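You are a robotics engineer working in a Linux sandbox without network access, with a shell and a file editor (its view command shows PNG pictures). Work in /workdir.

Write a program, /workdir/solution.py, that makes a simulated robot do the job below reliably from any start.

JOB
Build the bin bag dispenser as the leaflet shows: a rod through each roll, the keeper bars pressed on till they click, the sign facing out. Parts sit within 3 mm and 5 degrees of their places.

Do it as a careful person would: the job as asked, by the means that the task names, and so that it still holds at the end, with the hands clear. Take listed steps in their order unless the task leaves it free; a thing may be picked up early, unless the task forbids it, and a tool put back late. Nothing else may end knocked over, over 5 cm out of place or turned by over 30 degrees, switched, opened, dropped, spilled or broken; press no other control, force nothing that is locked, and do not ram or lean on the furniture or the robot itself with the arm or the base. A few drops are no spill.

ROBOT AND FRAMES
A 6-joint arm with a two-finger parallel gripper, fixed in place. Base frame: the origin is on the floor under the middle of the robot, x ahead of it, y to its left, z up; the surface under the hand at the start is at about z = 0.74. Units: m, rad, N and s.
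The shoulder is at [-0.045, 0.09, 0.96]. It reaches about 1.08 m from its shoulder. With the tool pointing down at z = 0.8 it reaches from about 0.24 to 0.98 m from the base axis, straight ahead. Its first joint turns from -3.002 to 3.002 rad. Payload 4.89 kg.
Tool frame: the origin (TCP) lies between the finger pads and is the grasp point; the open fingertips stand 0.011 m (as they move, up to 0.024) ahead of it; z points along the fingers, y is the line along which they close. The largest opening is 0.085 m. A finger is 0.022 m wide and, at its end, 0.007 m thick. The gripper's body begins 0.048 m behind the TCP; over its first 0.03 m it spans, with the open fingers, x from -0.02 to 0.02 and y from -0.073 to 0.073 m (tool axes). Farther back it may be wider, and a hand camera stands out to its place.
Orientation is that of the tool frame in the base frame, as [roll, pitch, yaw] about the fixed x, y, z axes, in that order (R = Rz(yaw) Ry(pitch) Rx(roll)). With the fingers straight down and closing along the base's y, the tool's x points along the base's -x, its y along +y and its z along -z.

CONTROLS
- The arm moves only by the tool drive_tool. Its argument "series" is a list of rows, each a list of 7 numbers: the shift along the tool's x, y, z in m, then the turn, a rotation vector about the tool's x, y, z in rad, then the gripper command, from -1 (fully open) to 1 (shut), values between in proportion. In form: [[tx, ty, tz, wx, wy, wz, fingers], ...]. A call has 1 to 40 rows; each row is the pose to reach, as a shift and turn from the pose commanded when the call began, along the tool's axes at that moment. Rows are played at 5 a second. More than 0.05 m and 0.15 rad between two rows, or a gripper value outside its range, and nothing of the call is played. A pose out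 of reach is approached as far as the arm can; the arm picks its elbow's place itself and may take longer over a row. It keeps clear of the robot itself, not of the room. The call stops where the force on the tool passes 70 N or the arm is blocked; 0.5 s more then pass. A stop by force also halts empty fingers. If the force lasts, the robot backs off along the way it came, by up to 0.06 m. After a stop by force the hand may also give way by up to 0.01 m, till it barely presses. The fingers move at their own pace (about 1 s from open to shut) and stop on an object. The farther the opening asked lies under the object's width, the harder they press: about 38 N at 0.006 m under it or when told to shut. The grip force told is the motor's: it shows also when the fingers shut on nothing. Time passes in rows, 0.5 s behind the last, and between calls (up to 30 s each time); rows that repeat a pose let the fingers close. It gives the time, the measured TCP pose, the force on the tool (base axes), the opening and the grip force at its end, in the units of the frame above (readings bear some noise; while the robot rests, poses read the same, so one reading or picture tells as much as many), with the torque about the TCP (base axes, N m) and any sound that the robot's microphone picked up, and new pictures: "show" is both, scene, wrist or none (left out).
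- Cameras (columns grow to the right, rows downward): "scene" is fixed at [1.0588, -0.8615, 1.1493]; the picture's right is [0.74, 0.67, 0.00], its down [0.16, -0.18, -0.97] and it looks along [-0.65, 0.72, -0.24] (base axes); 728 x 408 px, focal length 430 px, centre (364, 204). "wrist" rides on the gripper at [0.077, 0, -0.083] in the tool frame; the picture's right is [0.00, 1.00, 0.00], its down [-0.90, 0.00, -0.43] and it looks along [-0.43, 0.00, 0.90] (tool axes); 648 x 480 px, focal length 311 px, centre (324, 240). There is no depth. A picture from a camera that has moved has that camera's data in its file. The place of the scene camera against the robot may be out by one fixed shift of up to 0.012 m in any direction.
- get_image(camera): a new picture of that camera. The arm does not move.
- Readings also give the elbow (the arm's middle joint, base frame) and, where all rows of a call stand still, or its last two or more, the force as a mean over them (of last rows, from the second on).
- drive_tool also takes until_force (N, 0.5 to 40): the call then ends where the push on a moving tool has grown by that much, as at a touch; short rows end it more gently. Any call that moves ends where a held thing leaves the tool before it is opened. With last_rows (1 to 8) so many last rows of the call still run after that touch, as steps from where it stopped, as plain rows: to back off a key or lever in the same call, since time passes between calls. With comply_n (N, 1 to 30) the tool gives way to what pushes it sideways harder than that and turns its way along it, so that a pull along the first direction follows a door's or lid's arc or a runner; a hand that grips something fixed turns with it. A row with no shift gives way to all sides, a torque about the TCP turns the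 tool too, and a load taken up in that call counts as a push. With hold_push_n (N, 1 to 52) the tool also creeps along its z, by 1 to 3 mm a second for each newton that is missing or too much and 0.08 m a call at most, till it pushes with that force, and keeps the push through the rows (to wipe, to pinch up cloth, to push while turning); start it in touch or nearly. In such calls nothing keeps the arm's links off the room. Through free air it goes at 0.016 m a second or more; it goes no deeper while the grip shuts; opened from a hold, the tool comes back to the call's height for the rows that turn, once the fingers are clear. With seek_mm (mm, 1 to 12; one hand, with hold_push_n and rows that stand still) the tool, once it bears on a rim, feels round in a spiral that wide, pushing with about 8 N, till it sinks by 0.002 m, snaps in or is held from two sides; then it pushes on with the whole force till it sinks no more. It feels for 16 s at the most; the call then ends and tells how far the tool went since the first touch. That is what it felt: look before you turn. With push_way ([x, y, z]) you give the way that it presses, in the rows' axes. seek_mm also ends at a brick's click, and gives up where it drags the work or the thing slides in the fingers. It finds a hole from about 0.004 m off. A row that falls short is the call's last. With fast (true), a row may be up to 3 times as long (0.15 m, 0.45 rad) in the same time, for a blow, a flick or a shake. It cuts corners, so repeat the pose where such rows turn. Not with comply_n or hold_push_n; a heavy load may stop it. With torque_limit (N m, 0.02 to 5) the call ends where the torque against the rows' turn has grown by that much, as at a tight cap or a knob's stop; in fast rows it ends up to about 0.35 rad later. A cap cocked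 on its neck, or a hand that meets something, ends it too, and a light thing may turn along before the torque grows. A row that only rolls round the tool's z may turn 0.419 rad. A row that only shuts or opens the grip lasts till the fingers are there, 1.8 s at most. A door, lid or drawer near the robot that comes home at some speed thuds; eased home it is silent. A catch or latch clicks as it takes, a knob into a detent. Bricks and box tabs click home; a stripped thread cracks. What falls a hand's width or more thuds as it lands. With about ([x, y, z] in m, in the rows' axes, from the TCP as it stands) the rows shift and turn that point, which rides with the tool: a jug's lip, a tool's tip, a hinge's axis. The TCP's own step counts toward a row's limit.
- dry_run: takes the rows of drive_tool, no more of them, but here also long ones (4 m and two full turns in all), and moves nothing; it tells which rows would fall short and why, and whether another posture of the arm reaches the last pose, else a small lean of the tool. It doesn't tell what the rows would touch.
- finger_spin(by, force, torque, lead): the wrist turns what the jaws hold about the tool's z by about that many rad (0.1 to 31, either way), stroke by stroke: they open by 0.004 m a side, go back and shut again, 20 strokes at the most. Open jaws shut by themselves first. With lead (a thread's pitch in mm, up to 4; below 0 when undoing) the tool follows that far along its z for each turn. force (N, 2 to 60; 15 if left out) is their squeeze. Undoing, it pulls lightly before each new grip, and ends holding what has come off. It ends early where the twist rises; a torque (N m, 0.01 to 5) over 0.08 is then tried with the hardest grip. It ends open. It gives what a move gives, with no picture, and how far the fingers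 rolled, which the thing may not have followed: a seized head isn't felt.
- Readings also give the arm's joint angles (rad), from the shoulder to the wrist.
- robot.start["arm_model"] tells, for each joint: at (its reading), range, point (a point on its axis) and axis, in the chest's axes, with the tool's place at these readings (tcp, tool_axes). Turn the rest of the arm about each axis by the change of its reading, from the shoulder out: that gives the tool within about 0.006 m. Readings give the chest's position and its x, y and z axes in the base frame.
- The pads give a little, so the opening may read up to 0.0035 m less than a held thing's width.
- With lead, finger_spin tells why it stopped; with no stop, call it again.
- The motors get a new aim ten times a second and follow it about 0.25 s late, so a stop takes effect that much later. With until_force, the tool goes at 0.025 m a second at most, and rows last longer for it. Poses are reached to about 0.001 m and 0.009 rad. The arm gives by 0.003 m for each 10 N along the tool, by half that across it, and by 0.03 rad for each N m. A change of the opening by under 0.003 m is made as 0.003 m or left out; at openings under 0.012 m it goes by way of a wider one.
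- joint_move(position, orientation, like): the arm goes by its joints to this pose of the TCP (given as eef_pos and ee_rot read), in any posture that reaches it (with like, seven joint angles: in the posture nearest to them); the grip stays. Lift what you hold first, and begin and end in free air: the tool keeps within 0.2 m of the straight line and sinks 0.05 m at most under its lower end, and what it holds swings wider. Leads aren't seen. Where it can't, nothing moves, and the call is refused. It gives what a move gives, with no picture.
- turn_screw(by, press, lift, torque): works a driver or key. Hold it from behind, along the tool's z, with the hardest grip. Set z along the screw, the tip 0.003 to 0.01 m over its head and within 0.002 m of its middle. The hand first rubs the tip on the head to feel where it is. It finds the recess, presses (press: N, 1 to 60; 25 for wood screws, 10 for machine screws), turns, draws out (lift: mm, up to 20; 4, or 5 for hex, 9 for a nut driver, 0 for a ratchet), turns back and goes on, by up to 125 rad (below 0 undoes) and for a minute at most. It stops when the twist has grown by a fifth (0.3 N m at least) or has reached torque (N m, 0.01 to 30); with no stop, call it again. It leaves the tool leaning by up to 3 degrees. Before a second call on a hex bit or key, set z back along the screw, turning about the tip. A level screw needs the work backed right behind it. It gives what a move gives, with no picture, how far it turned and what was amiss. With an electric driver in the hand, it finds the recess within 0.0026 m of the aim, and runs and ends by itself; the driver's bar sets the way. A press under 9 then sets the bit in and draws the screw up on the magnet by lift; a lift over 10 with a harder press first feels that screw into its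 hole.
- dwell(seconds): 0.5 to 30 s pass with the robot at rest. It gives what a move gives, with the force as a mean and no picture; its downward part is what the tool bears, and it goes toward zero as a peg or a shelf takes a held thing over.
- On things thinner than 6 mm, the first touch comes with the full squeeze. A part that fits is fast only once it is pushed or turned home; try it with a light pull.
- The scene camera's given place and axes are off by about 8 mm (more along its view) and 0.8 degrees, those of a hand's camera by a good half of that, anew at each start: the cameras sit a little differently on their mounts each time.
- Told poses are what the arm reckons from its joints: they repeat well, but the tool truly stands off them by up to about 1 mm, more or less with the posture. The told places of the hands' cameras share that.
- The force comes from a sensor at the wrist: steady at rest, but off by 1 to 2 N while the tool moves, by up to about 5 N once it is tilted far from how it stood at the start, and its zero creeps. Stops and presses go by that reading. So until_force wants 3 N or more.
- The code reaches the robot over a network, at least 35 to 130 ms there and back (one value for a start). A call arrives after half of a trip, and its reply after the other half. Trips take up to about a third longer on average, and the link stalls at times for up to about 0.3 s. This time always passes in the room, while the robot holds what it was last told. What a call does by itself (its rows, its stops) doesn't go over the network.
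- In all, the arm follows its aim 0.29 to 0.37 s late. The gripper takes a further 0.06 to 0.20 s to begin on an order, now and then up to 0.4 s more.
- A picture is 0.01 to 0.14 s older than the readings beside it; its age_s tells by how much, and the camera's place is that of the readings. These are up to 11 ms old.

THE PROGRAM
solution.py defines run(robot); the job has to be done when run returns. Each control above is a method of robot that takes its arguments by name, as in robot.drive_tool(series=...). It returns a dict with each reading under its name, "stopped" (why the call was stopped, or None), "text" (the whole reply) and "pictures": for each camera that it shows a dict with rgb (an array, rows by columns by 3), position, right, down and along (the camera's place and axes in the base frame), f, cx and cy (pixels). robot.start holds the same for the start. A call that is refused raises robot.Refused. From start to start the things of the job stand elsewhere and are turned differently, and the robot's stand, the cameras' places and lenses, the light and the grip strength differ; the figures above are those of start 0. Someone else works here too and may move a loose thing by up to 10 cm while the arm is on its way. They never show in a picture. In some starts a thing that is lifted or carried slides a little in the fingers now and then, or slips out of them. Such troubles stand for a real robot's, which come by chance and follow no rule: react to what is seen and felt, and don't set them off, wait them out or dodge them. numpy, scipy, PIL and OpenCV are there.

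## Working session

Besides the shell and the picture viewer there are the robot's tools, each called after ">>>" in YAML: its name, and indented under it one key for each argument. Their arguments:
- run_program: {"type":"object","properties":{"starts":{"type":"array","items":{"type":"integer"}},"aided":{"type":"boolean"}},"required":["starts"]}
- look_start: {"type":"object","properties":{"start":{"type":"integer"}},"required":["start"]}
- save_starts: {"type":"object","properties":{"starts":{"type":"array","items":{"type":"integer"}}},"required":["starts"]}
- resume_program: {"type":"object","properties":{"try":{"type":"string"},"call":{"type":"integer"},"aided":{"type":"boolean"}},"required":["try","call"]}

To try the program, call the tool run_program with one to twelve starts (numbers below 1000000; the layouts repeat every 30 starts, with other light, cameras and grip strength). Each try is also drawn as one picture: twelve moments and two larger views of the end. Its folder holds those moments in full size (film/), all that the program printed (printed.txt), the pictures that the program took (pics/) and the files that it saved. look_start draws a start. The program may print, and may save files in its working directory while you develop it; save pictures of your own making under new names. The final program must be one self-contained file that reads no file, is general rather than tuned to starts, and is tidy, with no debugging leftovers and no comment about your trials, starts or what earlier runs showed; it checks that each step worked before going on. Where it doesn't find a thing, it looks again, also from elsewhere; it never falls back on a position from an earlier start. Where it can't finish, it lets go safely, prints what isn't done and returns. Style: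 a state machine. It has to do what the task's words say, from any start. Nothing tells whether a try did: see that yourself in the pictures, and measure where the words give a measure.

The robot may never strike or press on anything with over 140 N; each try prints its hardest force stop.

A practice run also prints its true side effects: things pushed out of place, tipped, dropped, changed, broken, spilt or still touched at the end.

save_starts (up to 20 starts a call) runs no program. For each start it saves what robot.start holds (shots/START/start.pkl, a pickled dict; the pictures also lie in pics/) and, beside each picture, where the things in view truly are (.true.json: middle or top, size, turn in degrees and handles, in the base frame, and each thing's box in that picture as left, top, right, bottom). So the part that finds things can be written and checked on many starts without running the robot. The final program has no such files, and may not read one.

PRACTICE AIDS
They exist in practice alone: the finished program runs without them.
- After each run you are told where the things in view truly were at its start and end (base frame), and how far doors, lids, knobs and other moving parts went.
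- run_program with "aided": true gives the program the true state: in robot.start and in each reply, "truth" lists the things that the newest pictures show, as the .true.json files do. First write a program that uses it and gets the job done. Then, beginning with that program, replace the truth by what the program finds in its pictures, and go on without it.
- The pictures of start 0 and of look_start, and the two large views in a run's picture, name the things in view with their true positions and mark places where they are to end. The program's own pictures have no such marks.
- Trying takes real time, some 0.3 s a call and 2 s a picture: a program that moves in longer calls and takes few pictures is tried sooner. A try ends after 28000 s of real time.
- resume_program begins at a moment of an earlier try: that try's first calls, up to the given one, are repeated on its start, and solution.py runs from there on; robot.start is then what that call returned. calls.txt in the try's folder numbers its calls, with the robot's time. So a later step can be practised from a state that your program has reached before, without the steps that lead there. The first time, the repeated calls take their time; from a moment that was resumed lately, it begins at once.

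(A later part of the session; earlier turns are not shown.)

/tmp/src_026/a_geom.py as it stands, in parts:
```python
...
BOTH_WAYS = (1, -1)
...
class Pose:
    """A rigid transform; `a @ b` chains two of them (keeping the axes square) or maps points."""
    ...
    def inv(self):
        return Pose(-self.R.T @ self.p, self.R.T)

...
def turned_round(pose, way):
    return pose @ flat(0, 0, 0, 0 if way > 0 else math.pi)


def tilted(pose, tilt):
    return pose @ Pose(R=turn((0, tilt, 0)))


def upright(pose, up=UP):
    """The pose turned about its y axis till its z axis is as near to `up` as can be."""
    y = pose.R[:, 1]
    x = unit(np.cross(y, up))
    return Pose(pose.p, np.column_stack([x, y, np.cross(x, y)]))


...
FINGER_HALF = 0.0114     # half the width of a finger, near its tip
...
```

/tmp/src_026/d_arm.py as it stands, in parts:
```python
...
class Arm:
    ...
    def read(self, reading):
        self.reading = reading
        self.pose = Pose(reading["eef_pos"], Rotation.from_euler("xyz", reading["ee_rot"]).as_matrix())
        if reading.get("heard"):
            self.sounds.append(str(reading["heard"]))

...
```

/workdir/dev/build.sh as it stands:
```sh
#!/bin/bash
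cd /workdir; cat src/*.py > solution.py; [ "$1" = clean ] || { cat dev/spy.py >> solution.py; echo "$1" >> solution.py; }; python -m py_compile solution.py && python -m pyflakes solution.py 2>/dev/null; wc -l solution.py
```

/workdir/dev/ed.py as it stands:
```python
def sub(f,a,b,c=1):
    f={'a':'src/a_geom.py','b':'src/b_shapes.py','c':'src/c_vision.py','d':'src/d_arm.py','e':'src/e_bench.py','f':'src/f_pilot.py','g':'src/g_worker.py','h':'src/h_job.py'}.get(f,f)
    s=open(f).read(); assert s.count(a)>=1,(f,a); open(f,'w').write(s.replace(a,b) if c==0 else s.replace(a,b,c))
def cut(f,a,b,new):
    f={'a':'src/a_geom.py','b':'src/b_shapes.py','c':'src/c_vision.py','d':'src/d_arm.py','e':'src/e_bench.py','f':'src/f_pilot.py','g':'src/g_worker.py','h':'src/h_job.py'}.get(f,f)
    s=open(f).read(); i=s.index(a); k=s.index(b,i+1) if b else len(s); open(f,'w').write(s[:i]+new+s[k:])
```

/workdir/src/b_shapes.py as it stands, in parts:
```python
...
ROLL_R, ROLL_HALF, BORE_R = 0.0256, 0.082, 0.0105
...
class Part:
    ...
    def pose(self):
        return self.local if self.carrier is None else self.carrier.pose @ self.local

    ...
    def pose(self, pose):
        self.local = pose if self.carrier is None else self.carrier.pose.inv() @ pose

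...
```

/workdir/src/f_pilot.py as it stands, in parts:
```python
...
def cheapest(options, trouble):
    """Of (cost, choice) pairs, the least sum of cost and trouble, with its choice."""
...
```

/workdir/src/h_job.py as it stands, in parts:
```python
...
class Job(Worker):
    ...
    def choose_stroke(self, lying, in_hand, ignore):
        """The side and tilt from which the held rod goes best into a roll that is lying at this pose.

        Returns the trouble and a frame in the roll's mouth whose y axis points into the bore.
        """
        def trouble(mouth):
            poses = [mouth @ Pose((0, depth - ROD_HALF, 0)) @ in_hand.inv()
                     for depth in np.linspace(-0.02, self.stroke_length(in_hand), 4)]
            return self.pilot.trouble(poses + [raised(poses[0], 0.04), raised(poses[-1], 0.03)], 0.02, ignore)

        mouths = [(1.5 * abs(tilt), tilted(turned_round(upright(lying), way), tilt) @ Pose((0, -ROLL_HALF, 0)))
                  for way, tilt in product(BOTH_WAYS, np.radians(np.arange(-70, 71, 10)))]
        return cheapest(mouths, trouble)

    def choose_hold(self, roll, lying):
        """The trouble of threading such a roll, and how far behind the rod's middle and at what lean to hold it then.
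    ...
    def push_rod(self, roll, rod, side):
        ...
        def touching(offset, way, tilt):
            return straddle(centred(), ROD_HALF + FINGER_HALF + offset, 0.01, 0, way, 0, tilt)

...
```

```bash
cd /workdir; cat > /tmp/e1.py <<'EOF'
exec(open('dev/ed.py').read())
sub('h','''        mouths = [(1.5 * abs(tilt), tilted(turned_round(upright(lying), way), tilt) @ Pose((0, -ROLL_HALF, 0)))
                  for way, tilt in product(BOTH_WAYS, np.radians(np.arange(-70, 71, 10)))]
        return cheapest(mouths, trouble)
''','''        mouths = [(1.5 * abs(tilt), tilted(turned_round(upright(lying), way), tilt) @ Pose((0, -ROLL_HALF, 0)))
                  for way, tilt in product(BOTH_WAYS, np.radians(np.arange(-70, 71, 10)))]
        overhangs = [abs((self.bench.rack.pose.inv() @ mouth.p)[1]) > 0.108 for _, mouth in mouths]     # it might tip
        return cheapest([(cost + 5 * over, mouth) for (cost, mouth), over in zip(mouths, overhangs)], trouble)
''')
sub('h','ROD_HALF + FINGER_HALF + offset, 0.01, 0, way, 0, tilt)','ROD_HALF + FINGER_HALF + offset, 0.012, 0, way, 0, tilt)')
EOF
python /tmp/e1.py && dev/build.sh; cat dev/spy.py; dev/lg 26_2 | grep -n "==\|!!" | head -30; grep VERDICT runs/026_*/log.txt | cut -c1-330
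```

```text
2475 solution.py


# ================================================================ development spy (not part of the program)
import pickle, sys, time, traceback
_NAMES={'base':'dispenser base','leaflet':'dispenser leaflet','sign':'colour sign','blue roll':'blue bag roll','green roll':'green bag roll','black roll':'black bag roll'}
class Spy:
    def __init__(s,robot):
        s.r=robot; s.start=robot.start; s.Refused=robot.Refused; s.n=0; s.rec=[]; s.out=open('log.txt','w'); s.truth=robot.start.get('truth') or []; s.t=0; s.pics=0; s.models=[]; s.job=[]; s.plan=None
        s.keep('start',{},robot.start)
    def keep(s,name,kw,l):
        m={k:v for k,v in l.items() if k not in('pictures','text')}
        if l.get('pictures'):
            m['pictures']={c:dict(p,rgb=cv2.imencode('.png',np.asarray(p['rgb']))[1]) for c,p in l['pictures'].items() if c=='wrist'}; s.truth=l.get('truth') or []; s.pics+=1
        s.rec.append((name,kw,m))
    def drop(s,kw):
        j=s.job[0] if s.job else None; p=j and j.pilot.load; rows=kw['series']
        if not p or not DROPS or len(rows)<9 or 'until_force' in kw: return False
        key=p.name.split()[-1]+('+rod' if len(j.bench.group(p))>1 else '')
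        if s.plan is None:
            s.rng=np.random.default_rng(int(abs(s.start['eef_pos'][0])*1e4)+DROPS[0]); s.plan=list(DROPS[1])
        if key not in s.plan: return False
        s.plan.remove(key); k=int(s.rng.integers(max(2,len(rows)//6),len(rows)-1))
        l=s.r.drive_tool(series=rows[:k]); s.n+=1; s.keep('drive_tool',dict(series=rows[:k]),l)
        for g in (1-2*(l['opening']+0.012)/0.085,1):
            kw2=dict(series=[[0,0,0,0,0,0,float(max(g,-1))]]); l=s.r.drive_tool(**kw2); s.n+=1; s.keep('drive_tool',kw2,l)
        s.say(f"    .{s.n} DROP {key} row {k}/{len(rows)} {l['eef_pos']} o={l['opening']}"); s.dropped=dict(l,stopped='dropped'); return True
    def say(s,*a): print(*a,file=s.out); s.out.flush()
    def __getattr__(s,name):
        def call(**kw):
            if name=='drive_tool' and s.drop(kw): return s.dropped
            l=getattr(s.r,name)(**kw); s.n+=1; s.keep(name,kw,l); s.t=l.get('t',s.t)
            if name=='drive_tool':
                odd=[k[:12]+':'+str(v)[:70] for k,v in l.items() if k.startswith(('out of','heard'))]+(['STOP '+l['stopped'][:60]] if l['stopped'] else [])
                s.say(f"    .{s.n} t={l['t']} {len(kw['series'])}r {kw.get('until_force','')} {l['eef_pos']} F{l['ft_force']} o={l['opening']}",*odd)
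            return l
        return call
    def error(s,part):
        ts=[t for t in s.truth if t['name']==_NAMES.get(part.name,part.name)]
        if not ts: return ''
        c=part.pose@(0,0.0965,0.1325) if part.name=='leaflet' else part.centre
        t=min(ts,key=lambda t:np.linalg.norm(c-t['centre']))
        return 'err %s tilt %s'%((part.pose.R.T@(c-t['centre'])*1000).round(1).tolist(),t['tilt'])
def dump_state(j):
    b=j.bench; cam=j.pilot.camera; al=[b.table,b.hand]+b.parts+[b.astray]
    return dict(parts=[(p.local.p.tolist(),p.local.R.tolist(),al.index(p.carrier) if p.carrier else None,p.lost) for p in al],tumbled=[p.tumbled for p in al],
        cam=(cam.error.p.tolist(),cam.error.R.tolist(),None if cam.grey is None else cam.grey.tolist(),cam.mask_margin),done=[al.index(p) for p in j.done],surveyed=j.surveyed,berths=[[(al.index(c),q.p.tolist(),q.R.tolist()) for c,q in p.berths] for p in al],asked=j.arm.asked,front=b.front and (b.front.p.tolist(),b.front.R.tolist()))
def load_state(j,s):
    b=j.bench; cam=j.pilot.camera; al=[b.table,b.hand]+b.parts+[b.astray]
    for p,(q,R,c,lost) in zip(al,s['parts']): p.local=Pose(q,R); p.carrier=None if c is None else al[c]; p.lost=lost
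    for p,bs in zip(al,s.get('berths',[])): p.berths=[(al[c],Pose(q,R)) for c,q,R in bs]
    for p,t in zip(al,s.get('tumbled',[])): p.tumbled=t
    cam.error=Pose(*s['cam'][:2]); cam.grey=np.float32(s['cam'][2]); cam.mask_margin=s['cam'][3]; j.done={al[i] for i in s['done']}; j.surveyed=s['surveyed']; j.arm.asked=s['asked']; b.front=s.get('front') and Pose(*s['front'])
def verdict(spy):
    try:
        ts=spy.r.get_image(camera='scene')['truth']; b=next(t for t in ts if t['name']=='dispenser base'); F=flat(*b['centre'][:2],0,math.radians(b['yaw']))@Pose((0,0.01,0)); out=[]
        want={'side plate':[(x,0,.781) for x in(-.095,.095)],'keeper bar':[(x,0,.815) for x in(-.095,.095)],'rod':[(0,y,.796) for y in(-.072,0,.072)],'colour sign':[(0,-.124,.766)],'blue bag roll':[(0,.072,.792)],'green bag roll':[(0,0,.792)],'black bag roll':[(0,-.072,.792)]}
        for t in ts:
            if t['name'] in want: e=min((F.inv()@np.array(t['centre'])-w for w in want[t['name']]),key=np.linalg.norm)*1000; out.append('%s %.1f'%(t['name'].split()[0],np.linalg.norm(e))+('(%.1f)'%e[0] if t['name'][-3:] in('rod','oll') else ''))
        spy.say('VERDICT',len(out),', '.join(out))
    except Exception as e: spy.say('VERDICT ?',e)
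RESUME=None
_run=run
def run(robot):
    spy=Spy(robot); job=spy.job
    def snap(tag):
        b=job[0].bench; cam=job[0].pilot.camera
        spy.models.append((spy.n,tag,dump_state(job[0])))
    def wrap_(cls,name,show):
        f=getattr(cls,name)
        def g(self,*a,**k):
            r=f(self,*a,**k); show(self,r,*a,**k); return r
        setattr(cls,name,g)
    def ev(b,views,p): return '%d/%d/%d'%tuple(100*np.array(evidence(views,b.scene,p))[:3])
    def on_borne(b,r,views,p,*a): spy.say(f'  seen#{spy.n}',p.name,bool(r),ev(b,views,p),spy.error(p)); snap('seen '+p.name)
    def on_one(b,r,v,p): spy.say(f'  one#{spy.n}',p.name,bool(r),np.round(evidence([v],b.scene,*b.group(p)),2).tolist(),spy.error(p)); snap('one '+p.name)
    def on_find(b,r,views,p,*a,**k): spy.say(f'  find#{spy.n}',p.name,r,ev(b,views,p) if r else '',p.centre.round(3)); snap('find '+p.name)
    def on_cal(b,r,views,*a,**k): c=views[0].camera.error; spy.say('  cal',(c.p*1000).round(1),(rotvec_of(c.R)*1000).round(1),b.table.pose.p[2].round(4)); snap('cal')
    wrap_(Bench,'borne_out',on_borne); wrap_(Bench,'confirm_as_one',on_one); wrap_(Bench,'find',on_find); wrap_(Bench,'calibrate',on_cal)
    wrap_(Bench,'find_again',lambda b,r,v,p,*a: (spy.say(f'  fallen#{spy.n}',p.name,r,p.carrier.name,p.centre.round(3),p.pose.R[2].round(2),spy.error(p)),snap('fallen')))
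    wrap_(View,'blue_field',lambda v,r,*a: spy.say('  blue %.2f'%r)); wrap_(View,'groove',lambda v,r,*a: r and spy.say('  groove %.2f'%r))
    wrap_(Job,'push_rod',lambda j,r,roll,rod,side: (spy.say(f'  pushrod#{spy.n}','at %.1f'%(rod.local.p[1]*1000),'side',side*round(rod.local.R[1,1]),spy.error(rod),spy.error(roll)),snap('rod')))
    wrap_(Job,'choose_grip',lambda j,r,p,*a: spy.say('  grip',p.name,(p.pose.inv()@r.pose).p.round(3),r.pose.R[:,2].round(2),'cpu %.0f'%time.process_time()))
    wrap_(Job,'hook_in',lambda j,r,*a: spy.say('  hook',r,(j.bench.sign.local@j.bench.sign.shape.middle*1000).round(1)))
    wrap_(Job,'pushed_along',lambda j,r,*a: spy.say('  pushed',r))
    wrap_(Bench,'gone',lambda b,r,v: r and spy.say('  gone',[p.name for p in r]))
    wrap_(Job,'next_state',lambda j,r: (spy.say('==',r.name,spy.n,'t',spy.t,'cpu %.0f'%time.process_time()),snap('== '+r.name)))
    wrap_(Job,'seated',lambda j,r,p: (spy.say('  seated',r,(p.local.p*1000).round(1),spy.error(p)),snap('seated')))
    def on_load(j,r,v):
        p=j.pilot.load; spy.say(f'  load#{spy.n}',p.name,ev(j.bench,[v],p),(p.local@p.shape.middle*1000).round(1).tolist(),'pitch %.1f'%math.degrees(math.asin(p.local.R[2,1])),'slope %.1f'%math.degrees(math.asin(p.pose.R[2,1])),spy.error(p)); snap('load')
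    wrap_(Job,'measure_load',on_load)
    init=Job.__init__
    def init2(self,r):
        job.append(self); init(self,r)
        if RESUME: load_state(self,RESUME); self.pilot.track()
    Job.__init__=init2
    si=Setback.__init__
    def si2(self,*a): spy.say('!!',*a); snap('setback'); si(self,*a)
    Setback.__init__=si2
    if ONLY:
        fo=Job.first_open
        Job.first_open=lambda j,parts: fo(j,[p for p in parts if ONLY(j,p)])
    try: _run(spy)
    except BaseException:
        spy.say(traceback.format_exc()); print(traceback.format_exc()[-600:])
    finally:
        verdict(spy)
        pickle.dump((spy.rec,spy.models),open('rec.pkl','wb'))
DROPS=None; ONLY=None
1:== SURVEY 0 t 0 cpu 1
18:== PLATE 24 t 42.3 cpu 40
34:== PLATE 50 t 109.8 cpu 43
39:== PLATE 52 t 113.9 cpu 44
51:== PLATE 72 t 146.5 cpu 47
56:== LAY 74 t 150.3 cpu 48
67:== THREAD 93 t 198.3 cpu 59
81:== CENTRE 119 t 249.0 cpu 66
89:== HANG 129 t 277.0 cpu 67
104:== LAY 151 t 319.1 cpu 77
115:== THREAD 170 t 364.8 cpu 86
129:== CENTRE 196 t 412.9 cpu 90
137:== HANG 206 t 441.1 cpu 92
152:== LAY 228 t 488.0 cpu 107
163:== THREAD 247 t 527.9 cpu 112
177:== CENTRE 273 t 576.6 cpu 117
185:== HANG 283 t 604.5 cpu 118
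200:== KEEPER 305 t 646.8 cpu 128
212:== KEEPER 326 t 684.3 cpu 132
224:== SIGN 347 t 723.6 cpu 135
257:!! the sign does not go home
258:== SIGN 392 t 795.6 cpu 143
281:== SIGN 421 t 839.9 cpu 148
286:== INSPECT 423 t 843.8 cpu 149
runs/026_start0/log.txt:VERDICT 11 side 0.7, side 0.1, rod 273.2(269.8), black 420.4(418.8), rod 238.6(234.3), green 353.1(315.4), rod 199.5(195.4), blue 199.7(-189.9), colour 281.2, keeper 223.8, keeper 359.6
runs/026_start1/log.txt:VERDICT 11 side 0.2, side 1.2, rod 1.7(0.8), black 0.7(-0.6), rod 0.8(0.7), green 0.8(0.1), rod 0.4(0.1), blue 2.0(-0.6), colour 0.2, keeper 1.2, keeper 0.2
runs/026_start10/log.txt:VERDICT 11 side 0.8, side 1.5, rod 0.9(0.7), black 1.2(-0.0), rod 1.0(0.7), green 0.9(-0.7), rod 0.9(-0.7), blue 1.0(0.7), colour 0.7, keeper 0.8, keeper 1.5
runs/026_start11/log.txt:VERDICT 9 side 0.3, side 0.3, rod 259.3(-256.0), black 817.9(-285.7), green 0.1(-0.0), blue 1.0(-0.7), colour 284.6, keeper 357.0, keeper 250.5
runs/026_start2/log.txt:VERDICT 11 side 1.8, side 1.0, rod 1.3(-1.2), black 1.2(-0.3), rod 2.0(-1.9), green 1.3(-1.2), rod 1.3(-1.1), blue 2.9(-2.5), colour 0.2, keeper 1.0, keeper 1.8
runs/026_start3/log.txt:VERDICT 11 side 0.9, side 1.1, rod 0.8(-0.3), black 0.9(-0.9), rod 1.1(-0.9), green 0.5(-0.5), rod 0.5(-0.5), blue 1.0(-0.7), colour 0.9, keeper 0.9, keeper 1.1
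runs/026_start4/log.txt:VERDICT 11 side 1.1, side 0.9, rod 1.1(-1.1), black 1.6(-1.1), rod 2.0(-1.4), green 1.8(-1.2), rod 1.2(-1.2), blue 1.5(0.0), colour 1.3, keeper 0.9, keeper 1.1
runs/026_start5/log.txt:VERDICT 11 side 0.6, side 0.4, rod 0.7(0.7), black 0.8(-0.8), rod 1.5(0.3), green 0.9(-0.4), rod 1.4(1.4), blue 1.3(-0.0), colour 1.3, keeper 0.6, keeper 0.4
runs/026_start6/log.txt:VERDICT 10 side 0.3, side 2.2, black 192.5(184.4), rod 1.1(-0.6), green 1.6(-0.8), rod 173.9(-169.0), blue 0.1(0.1), colour 278.4, keeper 272.1, keeper 349.9
runs/026_start7/log.txt:VERDICT 11 side 0.9, side 0.1, rod 257.4(254.5), black 341.8(291.3), rod 218.3(214.4), green 426.4(418.6), rod 180.7(175.1), blue 389.4(388.0), colour 266.1, keeper 271.9, keeper 359.4
```

```bash
cd /workdir; ALL=1 dev/lg 26_2 119 151; ALL=1 dev/lg 26_2 355 395
```

```text
    .119 t=249.0 4r  [0.5226, 0.227, 0.8501] F[-0.6, -3.3, -1.4] o=0.0216
== CENTRE 119 t 249.0 cpu 66
    .120 t=252.3 12r  [0.6296, 0.3546, 1.0279] F[-0.1, 0.2, -0.3] o=0.0852
  seen#121 plate rack True 100/100/81 err [0.6, 0.1, 0.3] tilt 0
  seen#121 blue roll True 100/100/95 err [0.4, 0.4, 0.1] tilt 90
    .122 t=259.2 27r  [0.4289, 0.1598, 0.8313] F[0.1, -0.2, 0.1] o=0.0
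    .123 t=261.9 10r 4 [0.4302, 0.1602, 0.7913] F[0.2, -0.4, 0.7] o=0.0
    .124 t=267.2 23r 8 [0.4893, 0.2272, 0.7913] F[-0.1, -0.5, 0.0] o=0.0
    .125 t=268.1 1r  [0.4839, 0.2218, 0.7912] F[0.2, -0.2, -0.3] o=0.0
    .126 t=269.4 3r  [0.4838, 0.2218, 0.8218] F[0.2, -0.4, 0.1] o=0.0
    .127 t=270.9 4r  [0.4839, 0.222, 0.8516] F[0.2, -0.4, 0.2] o=0.0
    .128 t=277.0 26r  [0.6299, 0.3549, 1.0278] F[0.1, 0.8, -0.2] o=0.0852
  seen#129 plate rack True 100/93/81 err [0.5, -0.1, 0.3] tilt 0
  seen#129 blue roll True 100/100/94 err [0.3, 0.1, 0.1] tilt 90
  pushrod#129 at 0.0 side 1.0 err [0.4, 0.6, 0.6] tilt 90 err [0.3, 0.1, 0.1] tilt 90
== HANG 129 t 277.0 cpu 67
    .130 t=279.1 3r  [0.6299, 0.3549, 1.0279] F[0.2, 0.6, -0.4] o=0.0852
  seen#131 plate rack True 100/100/81 err [0.4, -0.1, 0.3] tilt 0
  seen#131 blue roll True 100/100/94 err [0.3, 0.2, 0.1] tilt 90
  grip blue roll [0.    0.    0.012] [ 0.  0. -1.] cpu 68
    .132 t=281.8 7r  [0.5758, 0.3235, 0.8542] F[0.3, 0.0, 0.0] o=0.0624
  one#133 plate rack True [0.82, 0.61, 0.93] err [0.5, -0.2, 0.3] tilt 0
    .134 t=283.8 4r  [0.5756, 0.3233, 0.8237] F[0.3, -0.7, 0.3] o=0.0624
    .135 t=286.1 8r 7 [0.576, 0.3236, 0.794] F[0.2, -0.2, 0.4] o=0.0624
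    .136 t=288.2 1r  [0.5759, 0.3237, 0.7942] F[0.0, -0.4, 0.1] o=0.0509
    .137 t=289.5 3r  [0.5753, 0.3235, 0.8232] F[0.0, -0.7, -2.7] o=0.0509
    .138 t=291.0 4r  [0.5758, 0.3237, 0.8541] F[0.4, -0.3, -2.4] o=0.0509
  load#139 blue roll 90/54/91 [0.6, 0.0, 11.1] pitch 0.5 slope -0.6 err [0.1, 0.6, 1.1] tilt 90
    .140 t=298.6 21r  [0.4976, 0.5638, 0.9365] F[0.0, -0.3, -2.1] o=0.0509
  load#141 blue roll 86/59/92 [1.4, 0.2, 11.2] pitch 0.1 slope 0.5 err [-0.1, -0.9, 1.4] tilt 91
  one#141 base True [0.99, 0.83, 0.98] err [-0.4, 0.1, 0.3] tilt 0
    .142 t=302.9 4r  [0.4963, 0.5648, 0.8766] F[0.0, -0.4, -2.2] o=0.0509
  load#143 blue roll 81/58/92 [1.5, 0.3, 11.2] pitch 0.2 slope -0.1 err [-0.6, -1.1, 1.4] tilt 90
  one#143 base True [0.73, 0.73, 0.97] err [-0.2, -0.4, 0.3] tilt 0
    .144 t=307.2 4r  [0.4963, 0.565, 0.8409] F[0.0, -0.4, -1.6] o=0.0509
    .145 t=309.8 9r 5 [0.4965, 0.5644, 0.8088] F[0.3, -0.6, -1.4] o=0.0509
    .146 t=311.4 7r 4 [0.4968, 0.5648, 0.804] F[0.3, -0.7, -1.3] o=0.0509 TOUCH 5
    .147 t=312.6 1r  [0.4961, 0.564, 0.8042] F[0.2, -0.2, 0.3] o=0.0581
    .148 t=313.9 3r  [0.4965, 0.5645, 0.834] F[0.4, -0.3, -0.3] o=0.0581
    .149 t=315.4 4r  [0.4962, 0.5646, 0.8638] F[0.1, -0.3, -0.3] o=0.0581
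    .150 t=319.1 14r  [0.5329, 0.6141, 1.0381] F[0.2, 0.3, -0.2] o=0.0847
  seen#151 base True 95/100/99 err [-0.0, -0.6, 0.3] tilt 0
  seen#151 blue roll True 97/90/97 err [0.1, -0.1, -0.2] tilt 90
== LAY 151 t 319.1 cpu 77
    .355 t=739.1 3r  [0.6393, 0.2923, 0.8235] F[0.1, -0.1, -0.4] o=0.0041
    .356 t=740.6 4r  [0.6388, 0.2932, 0.8526] F[0.4, -0.3, -0.6] o=0.0041
  load#357 sign 84/83/98 [0.5, 0.1, 28.4] pitch -0.1 slope 0.0 err [0.4, 0.3, 0.4] tilt 1
    .358 t=746.0 22r  [0.3841, 0.4051, 0.9054] F[0.5, -0.6, -0.3] o=0.0041
  load#359 sign 90/66/100 [0.5, 0.5, 28.4] pitch -0.1 slope -0.0 err [0.3, -0.6, 0.9] tilt 0
  one#359 base True [0.5, 0.53, 0.87] err [-0.6, -0.0, 0.3] tilt 0
    .360 t=748.8 5r  [0.3834, 0.4059, 0.8174] F[0.4, -0.1, -0.2] o=0.0041
  load#361 sign 100/66/99 [0.5, 0.6, 28.4] pitch -0.1 slope -0.1 err [-0.5, -0.1, 1.1] tilt 0
  one#361 base True [0.75, 0.61, 0.84] err [0.6, 0.3, 0.3] tilt 0
    .362 t=751.1 3r  [0.3855, 0.4042, 0.8257] F[0.3, 0.0, 0.1] o=0.0041
    .363 t=753.7 15r 4 [0.3853, 0.4039, 0.8118] F[-0.5, -1.6, 1.7] o=0.0041 TOUCH 10
  hook False [ 0.5  0.6 28.4]
    .364 t=755.2 4r  [0.3862, 0.404, 0.8245] F[0.2, -0.4, 0.0] o=0.0041
    .365 t=756.5 3r  [0.3842, 0.4058, 0.8176] F[0.5, 0.1, 0.0] o=0.0041
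  load#366 sign 100/66/97 [0.5, 0.6, 28.4] pitch -0.1 slope -0.3 err [-0.6, -0.2, 1.1] tilt 0
  one#366 base True [0.75, 0.61, 0.85] err [0.8, 0.4, 0.3] tilt 0
    .367 t=758.8 3r  [0.3855, 0.4048, 0.8257] F[0.1, -0.4, 0.2] o=0.0041
    .368 t=761.1 15r 4 [0.3854, 0.4048, 0.8136] F[-0.2, -0.3, 1.2] o=0.0041 TOUCH 8
  hook False [ 0.5  0.6 28.4]
    .369 t=762.6 4r  [0.3859, 0.4041, 0.8263] F[0.0, -0.6, 0.8] o=0.0041
    .370 t=764.0 3r  [0.3842, 0.4051, 0.8165] F[0.2, -0.5, 0.0] o=0.0041
  load#371 sign 100/66/96 [0.5, 0.6, 28.4] pitch -0.1 slope -0.1 err [-0.4, 0.0, 1.1] tilt 0
  one#371 base True [0.77, 0.42, 0.85] err [0.6, 0.4, 0.3] tilt 0
    .372 t=766.3 3r  [0.3866, 0.4057, 0.8254] F[0.0, -0.8, -0.2] o=0.0041
    .373 t=768.6 15r 4 [0.3867, 0.4057, 0.8136] F[0.2, -0.6, 1.3] o=0.0041 TOUCH 8
  hook False [ 0.5  0.6 28.4]
    .374 t=770.1 4r  [0.3867, 0.4058, 0.8264] F[0.3, -0.4, 0.3] o=0.0041
    .375 t=771.5 3r  [0.3839, 0.4049, 0.8165] F[0.2, -0.1, 0.1] o=0.0041
  load#376 sign 100/66/98 [0.5, 0.7, 28.4] pitch -0.1 slope 0.0 err [-0.3, -0.3, 1.1] tilt 0
  one#376 base True [0.78, 0.56, 0.84] err [0.5, 0.3, 0.3] tilt 0
    .377 t=773.8 3r  [0.3847, 0.4025, 0.8255] F[0.1, -0.2, 0.2] o=0.0041
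    .378 t=776.4 15r 4 [0.3847, 0.4021, 0.8114] F[-0.3, -0.5, 0.2] o=0.0041 TOUCH 10
  hook False [ 0.5  0.7 28.4]
    .379 t=778.0 4r  [0.3843, 0.403, 0.8239] F[-0.1, -0.4, -0.1] o=0.0041
    .380 t=779.3 3r  [0.3842, 0.405, 0.8168] F[0.3, -0.5, 0.1] o=0.0041
  load#381 sign 100/66/98 [0.5, 0.7, 28.4] pitch -0.1 slope -0.3 err [-0.5, 0.2, 0.3] tilt 0
  one#381 base True [0.75, 0.51, 0.84] err [0.6, 0.4, 0.3] tilt 0
    .382 t=781.6 3r  [0.3839, 0.4047, 0.8251] F[0.3, -0.1, 0.1] o=0.0041
    .383 t=783.9 14r 4 [0.3843, 0.4049, 0.8138] F[0.3, -0.9, 1.5] o=0.0041 TOUCH 8
  hook False [ 0.5  0.7 28.4]
    .384 t=785.4 4r  [0.3842, 0.405, 0.8261] F[0.3, -0.3, 0.2] o=0.0041
    .385 t=786.7 3r  [0.3843, 0.4055, 0.8166] F[-0.1, -0.1, 0.2] o=0.0041
  load#386 sign 100/66/98 [0.5, 0.8, 28.4] pitch -0.1 slope -0.1 err [-1.1, -0.1, 0.3] tilt 0
  one#386 base True [0.76, 0.5, 0.84] err [0.6, 0.2, 0.3] tilt 0
    .387 t=789.0 3r  [0.3875, 0.4032, 0.8248] F[0.0, -0.3, 0.0] o=0.0041
    .388 t=791.2 14r 4 [0.3873, 0.4031, 0.8133] F[0.4, -0.2, 0.8] o=0.0041 TOUCH 8
  hook False [ 0.5  0.8 28.4]
    .389 t=792.8 4r  [0.3875, 0.403, 0.8262] F[0.2, -0.4, 0.2] o=0.0041
!! the sign does not go home
    .390 t=794.1 3r  [0.3874, 0.4029, 0.8563] F[0.2, -0.5, 0.2] o=0.0041
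    .391 t=795.6 4r  [0.3871, 0.4029, 0.8862] F[0.1, -0.1, 0.3] o=0.0041
== SIGN 392 t 795.6 cpu 143
    .393 t=797.0 3r  [0.3842, 0.4054, 0.9046] F[0.0, -0.4, -0.3] o=0.0041
  load#394 sign 100/66/100 [0.5, 0.9, 28.4] pitch -0.1 slope -0.3 err [-1.3, -0.4, 0.3] tilt 0
  one#394 base True [0.48, 0.45, 0.86] err [-0.5, 0.0, 0.3] tilt 0
    .395 t=799.8 5r  [0.3836, 0.4055, 0.8174] F[0.4, -0.1, 0.4] o=0.0041
  load#396 sign 100/66/98 [0.5, 0.8, 28.4] pitch -0.1 slope 0.0 err [-0.8, -0.4, 0.7] tilt 0
  one#396 base True [0.72, 0.54, 0.84] err [0.5, 0.0, 0.3] tilt 0
```

>>> run_program:
  starts: [22,23,24,25,26,27,28,29,0,6,12,20]
  aided: true

```text
start 22: the simulator could not run this start; take another

start 23: the simulator could not run this start; take another

start 24: the program ran to its end; ended at 485 s after 158 calls; force stops 0; side effects: none; picture: runs/027_start24/film.png
truly, at the start (base frame, m): dispenser base middle [0.512, 0.417, 0.752], turned 51.0 degrees; side plate middle [0.617, 0.257, 0.779], turned -43.0 degrees; side plate middle [0.65, 0.227, 0.779], turned -43.0 degrees; rod middle [0.324, 0.602, 0.76], turned -43.0 degrees; black bag roll middle [0.293, 0.672, 0.822], turned -38.0 degrees; rod middle [0.353, 0.574, 0.76], turned -43.0 degrees; green bag roll middle [0.208, 0.595, 0.822], turned 132.0 degrees; rod middle [0.382, 0.547, 0.76], turned -43.0 degrees; blue bag roll middle [0.408, 0.764, 0.822], turned 83.0 degrees; colour sign middle [0.683, 0.196, 0.764], turned -133.0 degrees; keeper bar middle [0.726, 0.165, 0.748], turned -49.0 degrees; keeper bar middle [0.788, 0.076, 0.748], turned -7.0 degrees; rod rest middle [0.354, 0.574, 0.751], turned 47.0 degrees
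truly, at the end (base frame, m): dispenser base middle [0.512, 0.417, 0.752], turned 51.0 degrees; side plate middle [0.564, 0.497, 0.781], turned 51.0 degrees; side plate middle [0.445, 0.349, 0.781], turned 51.0 degrees; rod middle [0.324, 0.602, 0.76], turned -43.0 degrees; black bag roll middle [0.293, 0.672, 0.822], turned -38.0 degrees; rod middle [0.353, 0.574, 0.76], turned -43.0 degrees; green bag roll middle [0.208, 0.595, 0.822], turned 132.0 degrees; rod middle [0.382, 0.547, 0.76], turned -43.0 degrees; blue bag roll middle [0.393, 0.774, 0.822], turned 80.0 degrees; colour sign middle [0.683, 0.196, 0.764], turned -133.0 degrees; keeper bar middle [0.726, 0.165, 0.748], turned -49.0 degrees; keeper bar middle [0.788, 0.076, 0.748], turned -7.0 degrees; rod rest middle [0.354, 0.574, 0.751], turned 47.0 degrees; dispenser leaflet middle [0.67, 0.641, 0.873], turned -46.0 degrees; notepad middle [0.184, 0.813, 0.75], turned -35.0 degrees; mint tin middle [0.152, 0.916, 0.749], turned -39.0 degrees
Setback while trying to lay a roll in the rack: there is no clear way for the hand.
Setback while trying to lay a roll in the rack: there is no clear way for the hand.
Setback while trying to lay a roll in the rack: there is no clear way for the hand.
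Setback while trying to lay a roll in the rack: there is no clear way for the hand.
Setback while trying to lay a roll in the rack: there is no clear way for the hand.
Setback while trying to lay a roll in the rack: there is no clear way for the hand.
Setback while trying to lay a roll in the rack: there is no clear way for the hand.
Not done: blue roll, green roll, black roll, keeper bar, keeper bar, sign.

start 25: the simulator could not run this start; take another

start 26: the program ran to its end; ended at 1121 s after 408 calls; force stops 0; side effects: none; picture: runs/027_start26/film.png
truly, at the start (base frame, m): dispenser base middle [0.575, 0.467, 0.752], turned -36.0 degrees; side plate middle [0.717, 0.374, 0.779], turned -47.0 degrees; side plate middle [0.747, 0.341, 0.779], turned -47.0 degrees; rod middle [0.365, 0.625, 0.76], turned -38.0 degrees; black bag roll middle [0.28, 0.737, 0.822], turned 41.0 degrees; rod middle [0.396, 0.6, 0.76], turned -38.0 degrees; green bag roll middle [0.435, 0.787, 0.822], turned -147.0 degrees; rod middle [0.428, 0.576, 0.76], turned -38.0 degrees; blue bag roll middle [0.225, 0.628, 0.822], turned 9.0 degrees; colour sign middle [0.778, 0.308, 0.764], turned -137.0 degrees; keeper bar middle [0.768, 0.207, 0.748], turned -54.0 degrees; keeper bar middle [0.819, 0.131, 0.748], turned -24.0 degrees; rod rest middle [0.397, 0.6, 0.751], turned 52.0 degrees; dispenser leaflet middle [0.731, 0.672, 0.873], turned -45.0 degrees; plate rack middle [0.747, 0.341, 0.75], turned -47.0 degrees
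truly, at the end (base frame, m): dispenser base middle [0.576, 0.468, 0.752], turned -36.0 degrees; side plate middle [0.659, 0.42, 0.781], turned -36.0 degrees; side plate middle [0.506, 0.532, 0.781], turned -36.0 degrees; rod middle [0.54, 0.418, 0.796], turned 54.0 degrees; black bag roll middle [0.54, 0.419, 0.792], turned -126.0 degrees; rod middle [0.625, 0.534, 0.796], turned 54.0 degrees; green bag roll middle [0.581, 0.476, 0.792], turned 54.0 degrees; rod middle [0.581, 0.476, 0.796], turned 54.0 degrees; blue bag roll middle [0.625, 0.535, 0.792], turned -126.0 degrees; colour sign middle [0.509, 0.376, 0.766], turned -36.0 degrees; keeper bar middle [0.506, 0.532, 0.815], turned -36.0 degrees; keeper bar middle [0.659, 0.42, 0.815], turned -36.0 degrees; dispenser leaflet middle [0.731, 0.672, 0.873], turned -45.0 degrees; plate rack middle [0.747, 0.342, 0.75], turned -47.0 degrees; rod rest middle [0.397, 0.6, 0.751], turned 52.0 degrees
The dispenser is built.

start 27: the program ran to its end; ended at 1309 s after 483 calls; force stops 0; side effects: none; picture: runs/027_start27/film.png
truly, at the start (base frame, m): dispenser base middle [0.452, 0.39, 0.752], turned 133.0 degrees; side plate middle [0.571, 0.259, 0.779], turned -62.0 degrees; side plate middle [0.592, 0.219, 0.779], turned -62.0 degrees; rod middle [0.253, 0.566, 0.76], turned -39.0 degrees; black bag roll middle [0.254, 0.695, 0.822], turned -103.0 degrees; rod middle [0.284, 0.541, 0.76], turned -39.0 degrees; green bag roll middle [0.127, 0.604, 0.822], turned 93.0 degrees; rod middle [0.315, 0.515, 0.76], turned -39.0 degrees; blue bag roll middle [0.249, 0.309, 0.822], turned 96.0 degrees; colour sign middle [0.613, 0.18, 0.764], turned -152.0 degrees; keeper bar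 middle [0.738, 0.139, 0.748], turned -48.0 degrees; keeper bar middle [0.605, 0.063, 0.748], turned -45.0 degrees; plate rack middle [0.592, 0.219, 0.75], turned -62.0 degrees; rod rest middle [0.285, 0.54, 0.751], turned 51.0 degrees; dispenser leaflet middle [0.625, 0.569, 0.873], turned -45.0 degrees
truly, at the end (base frame, m): dispenser base middle [0.452, 0.39, 0.752], turned 133.0 degrees; side plate middle [0.381, 0.454, 0.781], turned -47.0 degrees; side plate middle [0.51, 0.314, 0.781], turned 133.0 degrees; rod middle [0.447, 0.382, 0.796], turned -137.0 degrees; black bag roll middle [0.5, 0.431, 0.792], turned -138.0 degrees; rod middle [0.394, 0.333, 0.796], turned 43.0 degrees; green bag roll middle [0.446, 0.383, 0.792], turned 43.0 degrees; rod middle [0.501, 0.429, 0.796], turned -138.0 degrees; blue bag roll middle [0.393, 0.333, 0.792], turned 43.0 degrees; colour sign middle [0.613, 0.179, 0.764], turned -152.0 degrees; keeper bar middle [0.739, 0.143, 0.748], turned -48.0 degrees; keeper bar middle [0.605, 0.063, 0.748], turned -45.0 degrees; plate rack middle [0.592, 0.219, 0.75], turned -62.0 degrees; sweeper wheel middle [0.995, -0.012, 0.774], turned -135.0 degrees
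Setback while trying to press a keeper bar on: the side plate is not where it was.
Setback while trying to press a keeper bar on: the side plate cannot be made out under the keeper bar.
Setback while trying to press a keeper bar on: the side plate cannot be made out under the keeper bar.
Setback while trying to press a keeper bar on: the side plate cannot be made out under the keeper bar.
Setback while trying to press a keeper bar on: the side plate cannot be made out under the keeper bar.
Setback while trying to press a keeper bar on: the side plate cannot be made out under the keeper bar.
Setback while trying to press a keeper bar on: the side plate cannot be made out under the keeper bar.
Not done: keeper bar, keeper bar, sign.

start 28: the simulator could not run this start; take another

start 29: the program ran to its end; ended at 1235 s after 418 calls; force stops 0; side effects: none; picture: runs/027_start29/film.png
truly, at the start (base frame, m): dispenser base middle [0.514, 0.423, 0.752], turned -51.0 degrees; side plate middle [0.656, 0.325, 0.779], turned -44.0 degrees; side plate middle [0.689, 0.294, 0.779], turned -44.0 degrees; rod middle [0.329, 0.617, 0.76], turned -39.0 degrees; black bag roll middle [0.555, 0.776, 0.822], turned -180.0 degrees; rod middle [0.361, 0.592, 0.76], turned -39.0 degrees; green bag roll middle [0.426, 0.779, 0.822], turned 76.0 degrees; rod middle [0.392, 0.567, 0.76], turned -39.0 degrees; blue bag roll middle [0.237, 0.647, 0.822], turned 32.0 degrees; colour sign middle [0.721, 0.263, 0.764], turned -134.0 degrees; keeper bar middle [0.773, 0.229, 0.748], turned -40.0 degrees; keeper bar middle [0.812, 0.153, 0.748], turned -38.0 degrees; plate rack middle [0.689, 0.294, 0.75], turned -44.0 degrees
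truly, at the end (base frame, m): dispenser base middle [0.514, 0.423, 0.752], turned -51.0 degrees; side plate middle [0.581, 0.355, 0.781], turned -51.0 degrees; side plate middle [0.463, 0.503, 0.781], turned -51.0 degrees; rod middle [0.522, 0.428, 0.796], turned 39.0 degrees; black bag roll middle [0.466, 0.384, 0.792], turned 38.0 degrees; rod middle [0.579, 0.474, 0.796], turned 39.0 degrees; green bag roll middle [0.522, 0.428, 0.792], turned -141.0 degrees; rod middle [0.466, 0.383, 0.796], turned 39.0 degrees; blue bag roll middle [0.577, 0.474, 0.792], turned 38.0 degrees; colour sign middle [0.424, 0.352, 0.766], turned -52.0 degrees; keeper bar middle [0.463, 0.503, 0.815], turned -51.0 degrees; keeper bar middle [0.581, 0.355, 0.815], turned 129.0 degrees; plate rack middle [0.691, 0.292, 0.75], turned -43.0 degrees; dispenser leaflet middle [0.775, 0.561, 0.873], turned -47.0 degrees; rod rest middle [0.362, 0.591, 0.751], turned 51.0 degrees
Setback while trying to press a keeper bar on: the part has slipped out of the fingers.
Setback while trying to press a keeper bar on: the fingers met something on the way down to the keeper bar.
Setback while trying to press a keeper bar on: no longer in its place: keeper bar.
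The dispenser is built.

start 0: the program ran to its end; ended at 1113 s after 395 calls; force stops 0; side effects: none; picture: runs/027_start0/film.png
truly, at the start (base frame, m): dispenser base middle [0.403, 0.422, 0.752], turned 129.0 degrees; side plate middle [0.505, 0.29, 0.779], turned -49.0 degrees; side plate middle [0.534, 0.256, 0.779], turned -49.0 degrees; rod middle [0.188, 0.595, 0.76], turned -29.0 degrees; black bag roll middle [0.171, 0.773, 0.822], turned -11.0 degrees; rod middle [0.222, 0.575, 0.76], turned -29.0 degrees; green bag roll middle [0.318, 0.759, 0.822], turned 0.0 degrees; rod middle [0.257, 0.556, 0.76], turned -29.0 degrees; blue bag roll middle [0.079, 0.623, 0.822], turned 114.0 degrees; colour sign middle [0.564, 0.222, 0.764], turned -139.0 degrees; keeper bar middle [0.603, 0.188, 0.748], turned -44.0 degrees; keeper bar middle [0.804, 0.287, 0.748], turned -56.0 degrees; rod rest middle [0.224, 0.575, 0.751], turned 61.0 degrees; dispenser leaflet middle [0.668, 0.59, 0.873], turned -46.0 degrees
truly, at the end (base frame, m): dispenser base middle [0.403, 0.422, 0.752], turned 129.0 degrees; side plate middle [0.336, 0.49, 0.781], turned -51.0 degrees; side plate middle [0.454, 0.341, 0.781], turned -51.0 degrees; rod middle [0.395, 0.416, 0.796], turned -141.0 degrees; black bag roll middle [0.451, 0.46, 0.792], turned -142.0 degrees; rod middle [0.339, 0.37, 0.796], turned -141.0 degrees; green bag roll middle [0.395, 0.415, 0.792], turned 39.0 degrees; rod middle [0.451, 0.461, 0.796], turned -142.0 degrees; blue bag roll middle [0.34, 0.37, 0.792], turned 39.0 degrees; colour sign middle [0.492, 0.493, 0.766], turned 129.0 degrees; keeper bar middle [0.336, 0.49, 0.815], turned -51.0 degrees; keeper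 bar middle [0.454, 0.341, 0.815], turned -51.0 degrees; rod rest middle [0.224, 0.574, 0.751], turned 61.0 degrees; dispenser leaflet middle [0.668, 0.59, 0.873], turned -46.0 degrees; plate rack middle [0.535, 0.256, 0.75], turned -49.0 degrees
Setback while trying to stand a side plate in its channel: the part has slipped out of the fingers.
Setback while trying to thread a rod into the roll: the rod sits askew in the fingers.
The dispenser is built.

start 6: the program ran to its end; ended at 1125 s after 378 calls; force stops 0; side effects: none; picture: runs/027_start6/film.png
truly, at the start (base frame, m): dispenser base middle [0.391, 0.363, 0.752], turned -42.0 degrees; side plate middle [0.523, 0.262, 0.779], turned -50.0 degrees; side plate middle [0.552, 0.228, 0.779], turned -50.0 degrees; rod middle [0.193, 0.516, 0.76], turned -31.0 degrees; black bag roll middle [0.091, 0.629, 0.822], turned 103.0 degrees; rod middle [0.227, 0.495, 0.76], turned -31.0 degrees; green bag roll middle [0.19, 0.693, 0.822], turned 135.0 degrees; rod middle [0.262, 0.474, 0.76], turned -31.0 degrees; blue bag roll middle [0.039, 0.532, 0.822], turned 130.0 degrees; colour sign middle [0.581, 0.193, 0.764], turned -140.0 degrees; keeper bar middle [0.699, 0.179, 0.748], turned -41.0 degrees; keeper bar middle [0.717, 0.07, 0.748], turned -58.0 degrees; plate rack middle [0.552, 0.228, 0.75], turned -50.0 degrees
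truly, at the end (base frame, m): dispenser base middle [0.391, 0.363, 0.752], turned -42.0 degrees; side plate middle [0.469, 0.307, 0.781], turned -42.0 degrees; side plate middle [0.328, 0.435, 0.781], turned -42.0 degrees; rod middle [0.398, 0.372, 0.796], turned -132.0 degrees; black bag roll middle [0.351, 0.318, 0.792], turned -133.0 degrees; rod middle [0.446, 0.425, 0.796], turned -132.0 degrees; green bag roll middle [0.398, 0.371, 0.792], turned -132.0 degrees; rod middle [0.35, 0.318, 0.796], turned -133.0 degrees; blue bag roll middle [0.447, 0.424, 0.792], turned -132.0 degrees; colour sign middle [0.314, 0.279, 0.766], turned -43.0 degrees; keeper bar middle [0.328, 0.435, 0.815], turned 137.0 degrees; keeper bar middle [0.469, 0.307, 0.815], turned -42.0 degrees; plate rack middle [0.552, 0.228, 0.75], turned -50.0 degrees; dispenser leaflet middle [0.489, 0.619, 0.873], turned -45.0 degrees; rod rest middle [0.228, 0.495, 0.751], turned 59.0 degrees
The dispenser is built.

start 12: the program ran to its end; ended at 1120 s after 380 calls; force stops 0; side effects: none; picture: runs/027_start12/film.png
truly, at the start (base frame, m): dispenser base middle [0.413, 0.445, 0.752], turned -44.0 degrees; side plate middle [0.504, 0.301, 0.779], turned -55.0 degrees; side plate middle [0.53, 0.264, 0.779], turned -55.0 degrees; rod middle [0.207, 0.583, 0.76], turned -54.0 degrees; black bag roll middle [0.165, 0.69, 0.822], turned 53.0 degrees; rod middle [0.231, 0.55, 0.76], turned -54.0 degrees; green bag roll middle [0.12, 0.61, 0.822], turned 14.0 degrees; rod middle [0.254, 0.518, 0.76], turned -54.0 degrees; blue bag roll middle [0.012, 0.668, 0.822], turned -149.0 degrees; colour sign middle [0.556, 0.228, 0.764], turned -145.0 degrees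; keeper bar middle [0.633, 0.216, 0.748], turned -45.0 degrees; keeper bar middle [0.758, 0.28, 0.748], turned -48.0 degrees; plate rack middle [0.53, 0.264, 0.75], turned -55.0 degrees; rod rest middle [0.232, 0.549, 0.751], turned 36.0 degrees; dispenser leaflet middle [0.565, 0.642, 0.873], turned -45.0 degrees
truly, at the end (base frame, m): dispenser base middle [0.413, 0.445, 0.752], turned -44.0 degrees; side plate middle [0.489, 0.386, 0.781], turned -44.0 degrees; side plate middle [0.352, 0.518, 0.781], turned -44.0 degrees; rod middle [0.371, 0.399, 0.796], turned 46.0 degrees; black bag roll middle [0.371, 0.4, 0.792], turned 46.0 degrees; rod middle [0.47, 0.505, 0.796], turned -134.0 degrees; green bag roll middle [0.419, 0.452, 0.792], turned -134.0 degrees; rod middle [0.419, 0.452, 0.796], turned -134.0 degrees; blue bag roll middle [0.471, 0.505, 0.792], turned -134.0 degrees; colour sign middle [0.335, 0.362, 0.766], turned -44.0 degrees; keeper bar middle [0.352, 0.518, 0.815], turned 136.0 degrees; keeper bar middle [0.489, 0.386, 0.815], turned 136.0 degrees; dispenser leaflet middle [0.565, 0.642, 0.873], turned -45.0 degrees; plate rack middle [0.529, 0.266, 0.75], turned -55.0 degrees; rod rest middle [0.232, 0.549, 0.751], turned 36.0 degrees
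The dispenser is built.

start 20: the simulator could not run this start; take another
```

```bash
cd /workdir; ls -la runs/ | grep 027; for s in 20 22 23 25 28; do ls -la runs/027_start$s 2>/dev/null | head; done; free -m; df -h /workdir | tail -1; du -sh runs; grep VERDICT runs/027_*/log.txt | cut -c1-260
```

```text
drwxr-xr-x  4 agent agent 4096 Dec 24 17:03 027_start0
drwxr-xr-x  4 agent agent 4096 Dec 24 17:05 027_start12
drwxr-xr-x  4 agent agent 4096 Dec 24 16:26 027_start20
drwxr-xr-x  4 agent agent 4096 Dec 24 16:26 027_start22
drwxr-xr-x  4 agent agent 4096 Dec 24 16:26 027_start23
drwxr-xr-x  4 agent agent 4096 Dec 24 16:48 027_start24
drwxr-xr-x  4 agent agent 4096 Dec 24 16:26 027_start25
drwxr-xr-x  4 agent agent 4096 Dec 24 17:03 027_start26
drwxr-xr-x  4 agent agent 4096 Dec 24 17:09 027_start27
drwxr-xr-x  4 agent agent 4096 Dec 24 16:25 027_start28
drwxr-xr-x  4 agent agent 4096 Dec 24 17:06 027_start29
drwxr-xr-x  4 agent agent 4096 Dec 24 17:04 027_start6
total 144
drwxr-xr-x  4 agent agent   4096 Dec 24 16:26 .
drwxr-xr-x 96 agent agent   4096 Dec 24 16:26 ..
drwxr-xr-x  2 agent agent   4096 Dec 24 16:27 .link
-rw-r--r--  1 agent agent   1574 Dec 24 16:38 log.txt
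drwxr-xr-x  2 agent agent   4096 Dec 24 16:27 pics
-rw-r--r--  1 agent agent      0 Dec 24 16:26 printed.txt
-rw-r--r--  1 agent agent 125224 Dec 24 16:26 solution.py
total 144
drwxr-xr-x  4 agent agent   4096 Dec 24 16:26 .
drwxr-xr-x 96 agent agent   4096 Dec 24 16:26 ..
drwxr-xr-x  2 agent agent   4096 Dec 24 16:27 .link
-rw-r--r--  1 agent agent   1297 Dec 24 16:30 log.txt
drwxr-xr-x  2 agent agent   4096 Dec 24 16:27 pics
-rw-r--r--  1 agent agent      0 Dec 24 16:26 printed.txt
-rw-r--r--  1 agent agent 125224 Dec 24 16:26 solution.py
total 144
drwxr-xr-x  4 agent agent   4096 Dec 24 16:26 .
drwxr-xr-x 96 agent agent   4096 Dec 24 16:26 ..
drwxr-xr-x  2 agent agent   4096 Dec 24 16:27 .link
-rw-r--r--  1 agent agent   1346 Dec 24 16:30 log.txt
drwxr-xr-x  2 agent agent   4096 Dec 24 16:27 pics
-rw-r--r--  1 agent agent      0 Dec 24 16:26 printed.txt
-rw-r--r--  1 agent agent 125224 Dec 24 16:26 solution.py
total 144
drwxr-xr-x  4 agent agent   4096 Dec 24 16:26 .
drwxr-xr-x 96 agent agent   4096 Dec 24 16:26 ..
drwxr-xr-x  2 agent agent   4096 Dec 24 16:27 .link
-rw-r--r--  1 agent agent   1513 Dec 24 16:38 log.txt
drwxr-xr-x  2 agent agent   4096 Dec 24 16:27 pics
-rw-r--r--  1 agent agent      0 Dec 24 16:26 printed.txt
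-rw-r--r--  1 agent agent 125224 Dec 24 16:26 solution.py
total 144
drwxr-xr-x  4 agent agent   4096 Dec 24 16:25 .
drwxr-xr-x 96 agent agent   4096 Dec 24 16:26 ..
drwxr-xr-x  2 agent agent   4096 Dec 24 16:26 .link
-rw-r--r--  1 agent agent   1565 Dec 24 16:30 log.txt
drwxr-xr-x  2 agent agent   4096 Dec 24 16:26 pics
-rw-r--r--  1 agent agent      0 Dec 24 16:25 printed.txt
-rw-r--r--  1 agent agent 125224 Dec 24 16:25 solution.py
               total        used        free      shared  buff/cache   available
Mem:            3984         356        3384          13         477        3627
Swap:              0           0           0
/dev/vda        252G  7.8G   74G  10% /
6.1G	runs
runs/027_start0/log.txt:VERDICT 11 side 0.7, side 1.3, rod 0.4(0.4), black 1.0(-0.7), rod 0.5(-0.1), green 0.7(-0.4), rod 0.2(0.1), blue 0.8(-0.8), colour 0.8, keeper 0.7, keeper 1.3
runs/027_start12/log.txt:VERDICT 11 side 0.7, side 0.4, rod 1.8(1.7), black 1.1(1.0), rod 1.0(-0.7), green 1.0(-0.5), rod 1.0(-0.5), blue 1.5(0.0), colour 1.6, keeper 0.4, keeper 0.7
runs/027_start24/log.txt:VERDICT 11 side 0.1, side 0.7, rod 185.8(25.5), black 398.4(60.4), rod 146.6(21.9), green 343.7(-53.0), rod 108.8(19.2), blue 311.8(202.6), colour 170.5, keeper 343.2, keeper 444.2
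runs/027_start26/log.txt:VERDICT 11 side 0.4, side 1.0, rod 0.5(0.3), black 1.2(-0.3), rod 0.9(0.8), green 0.9(-0.7), rod 0.9(-0.7), blue 1.0(0.3), colour 0.2, keeper 1.0, keeper 0.4
runs/027_start27/log.txt:VERDICT 11 side 1.7, side 0.6, rod 2.6(-2.4), black 3.0(-2.8), rod 2.2(-2.1), green 1.3(-1.0), rod 4.9(-4.9), blue 1.4(-1.4), colour 299.0, keeper 293.8, keeper 276.5
runs/027_start29/log.txt:VERDICT 11 side 0.7, side 1.0, rod 1.3(1.1), black 0.2(0.1), rod 1.4(1.3), green 1.3(1.1), rod 1.0(0.9), blue 0.9(0.0), colour 1.6, keeper 1.0, keeper 0.7
runs/027_start6/log.txt:VERDICT 11 side 0.7, side 1.4, rod 1.6(-0.8), black 1.8(0.4), rod 1.1(-0.6), green 0.6(-0.2), rod 1.2(-0.4), blue 1.1(0.8), colour 1.0, keeper 1.4, keeper 0.7
```

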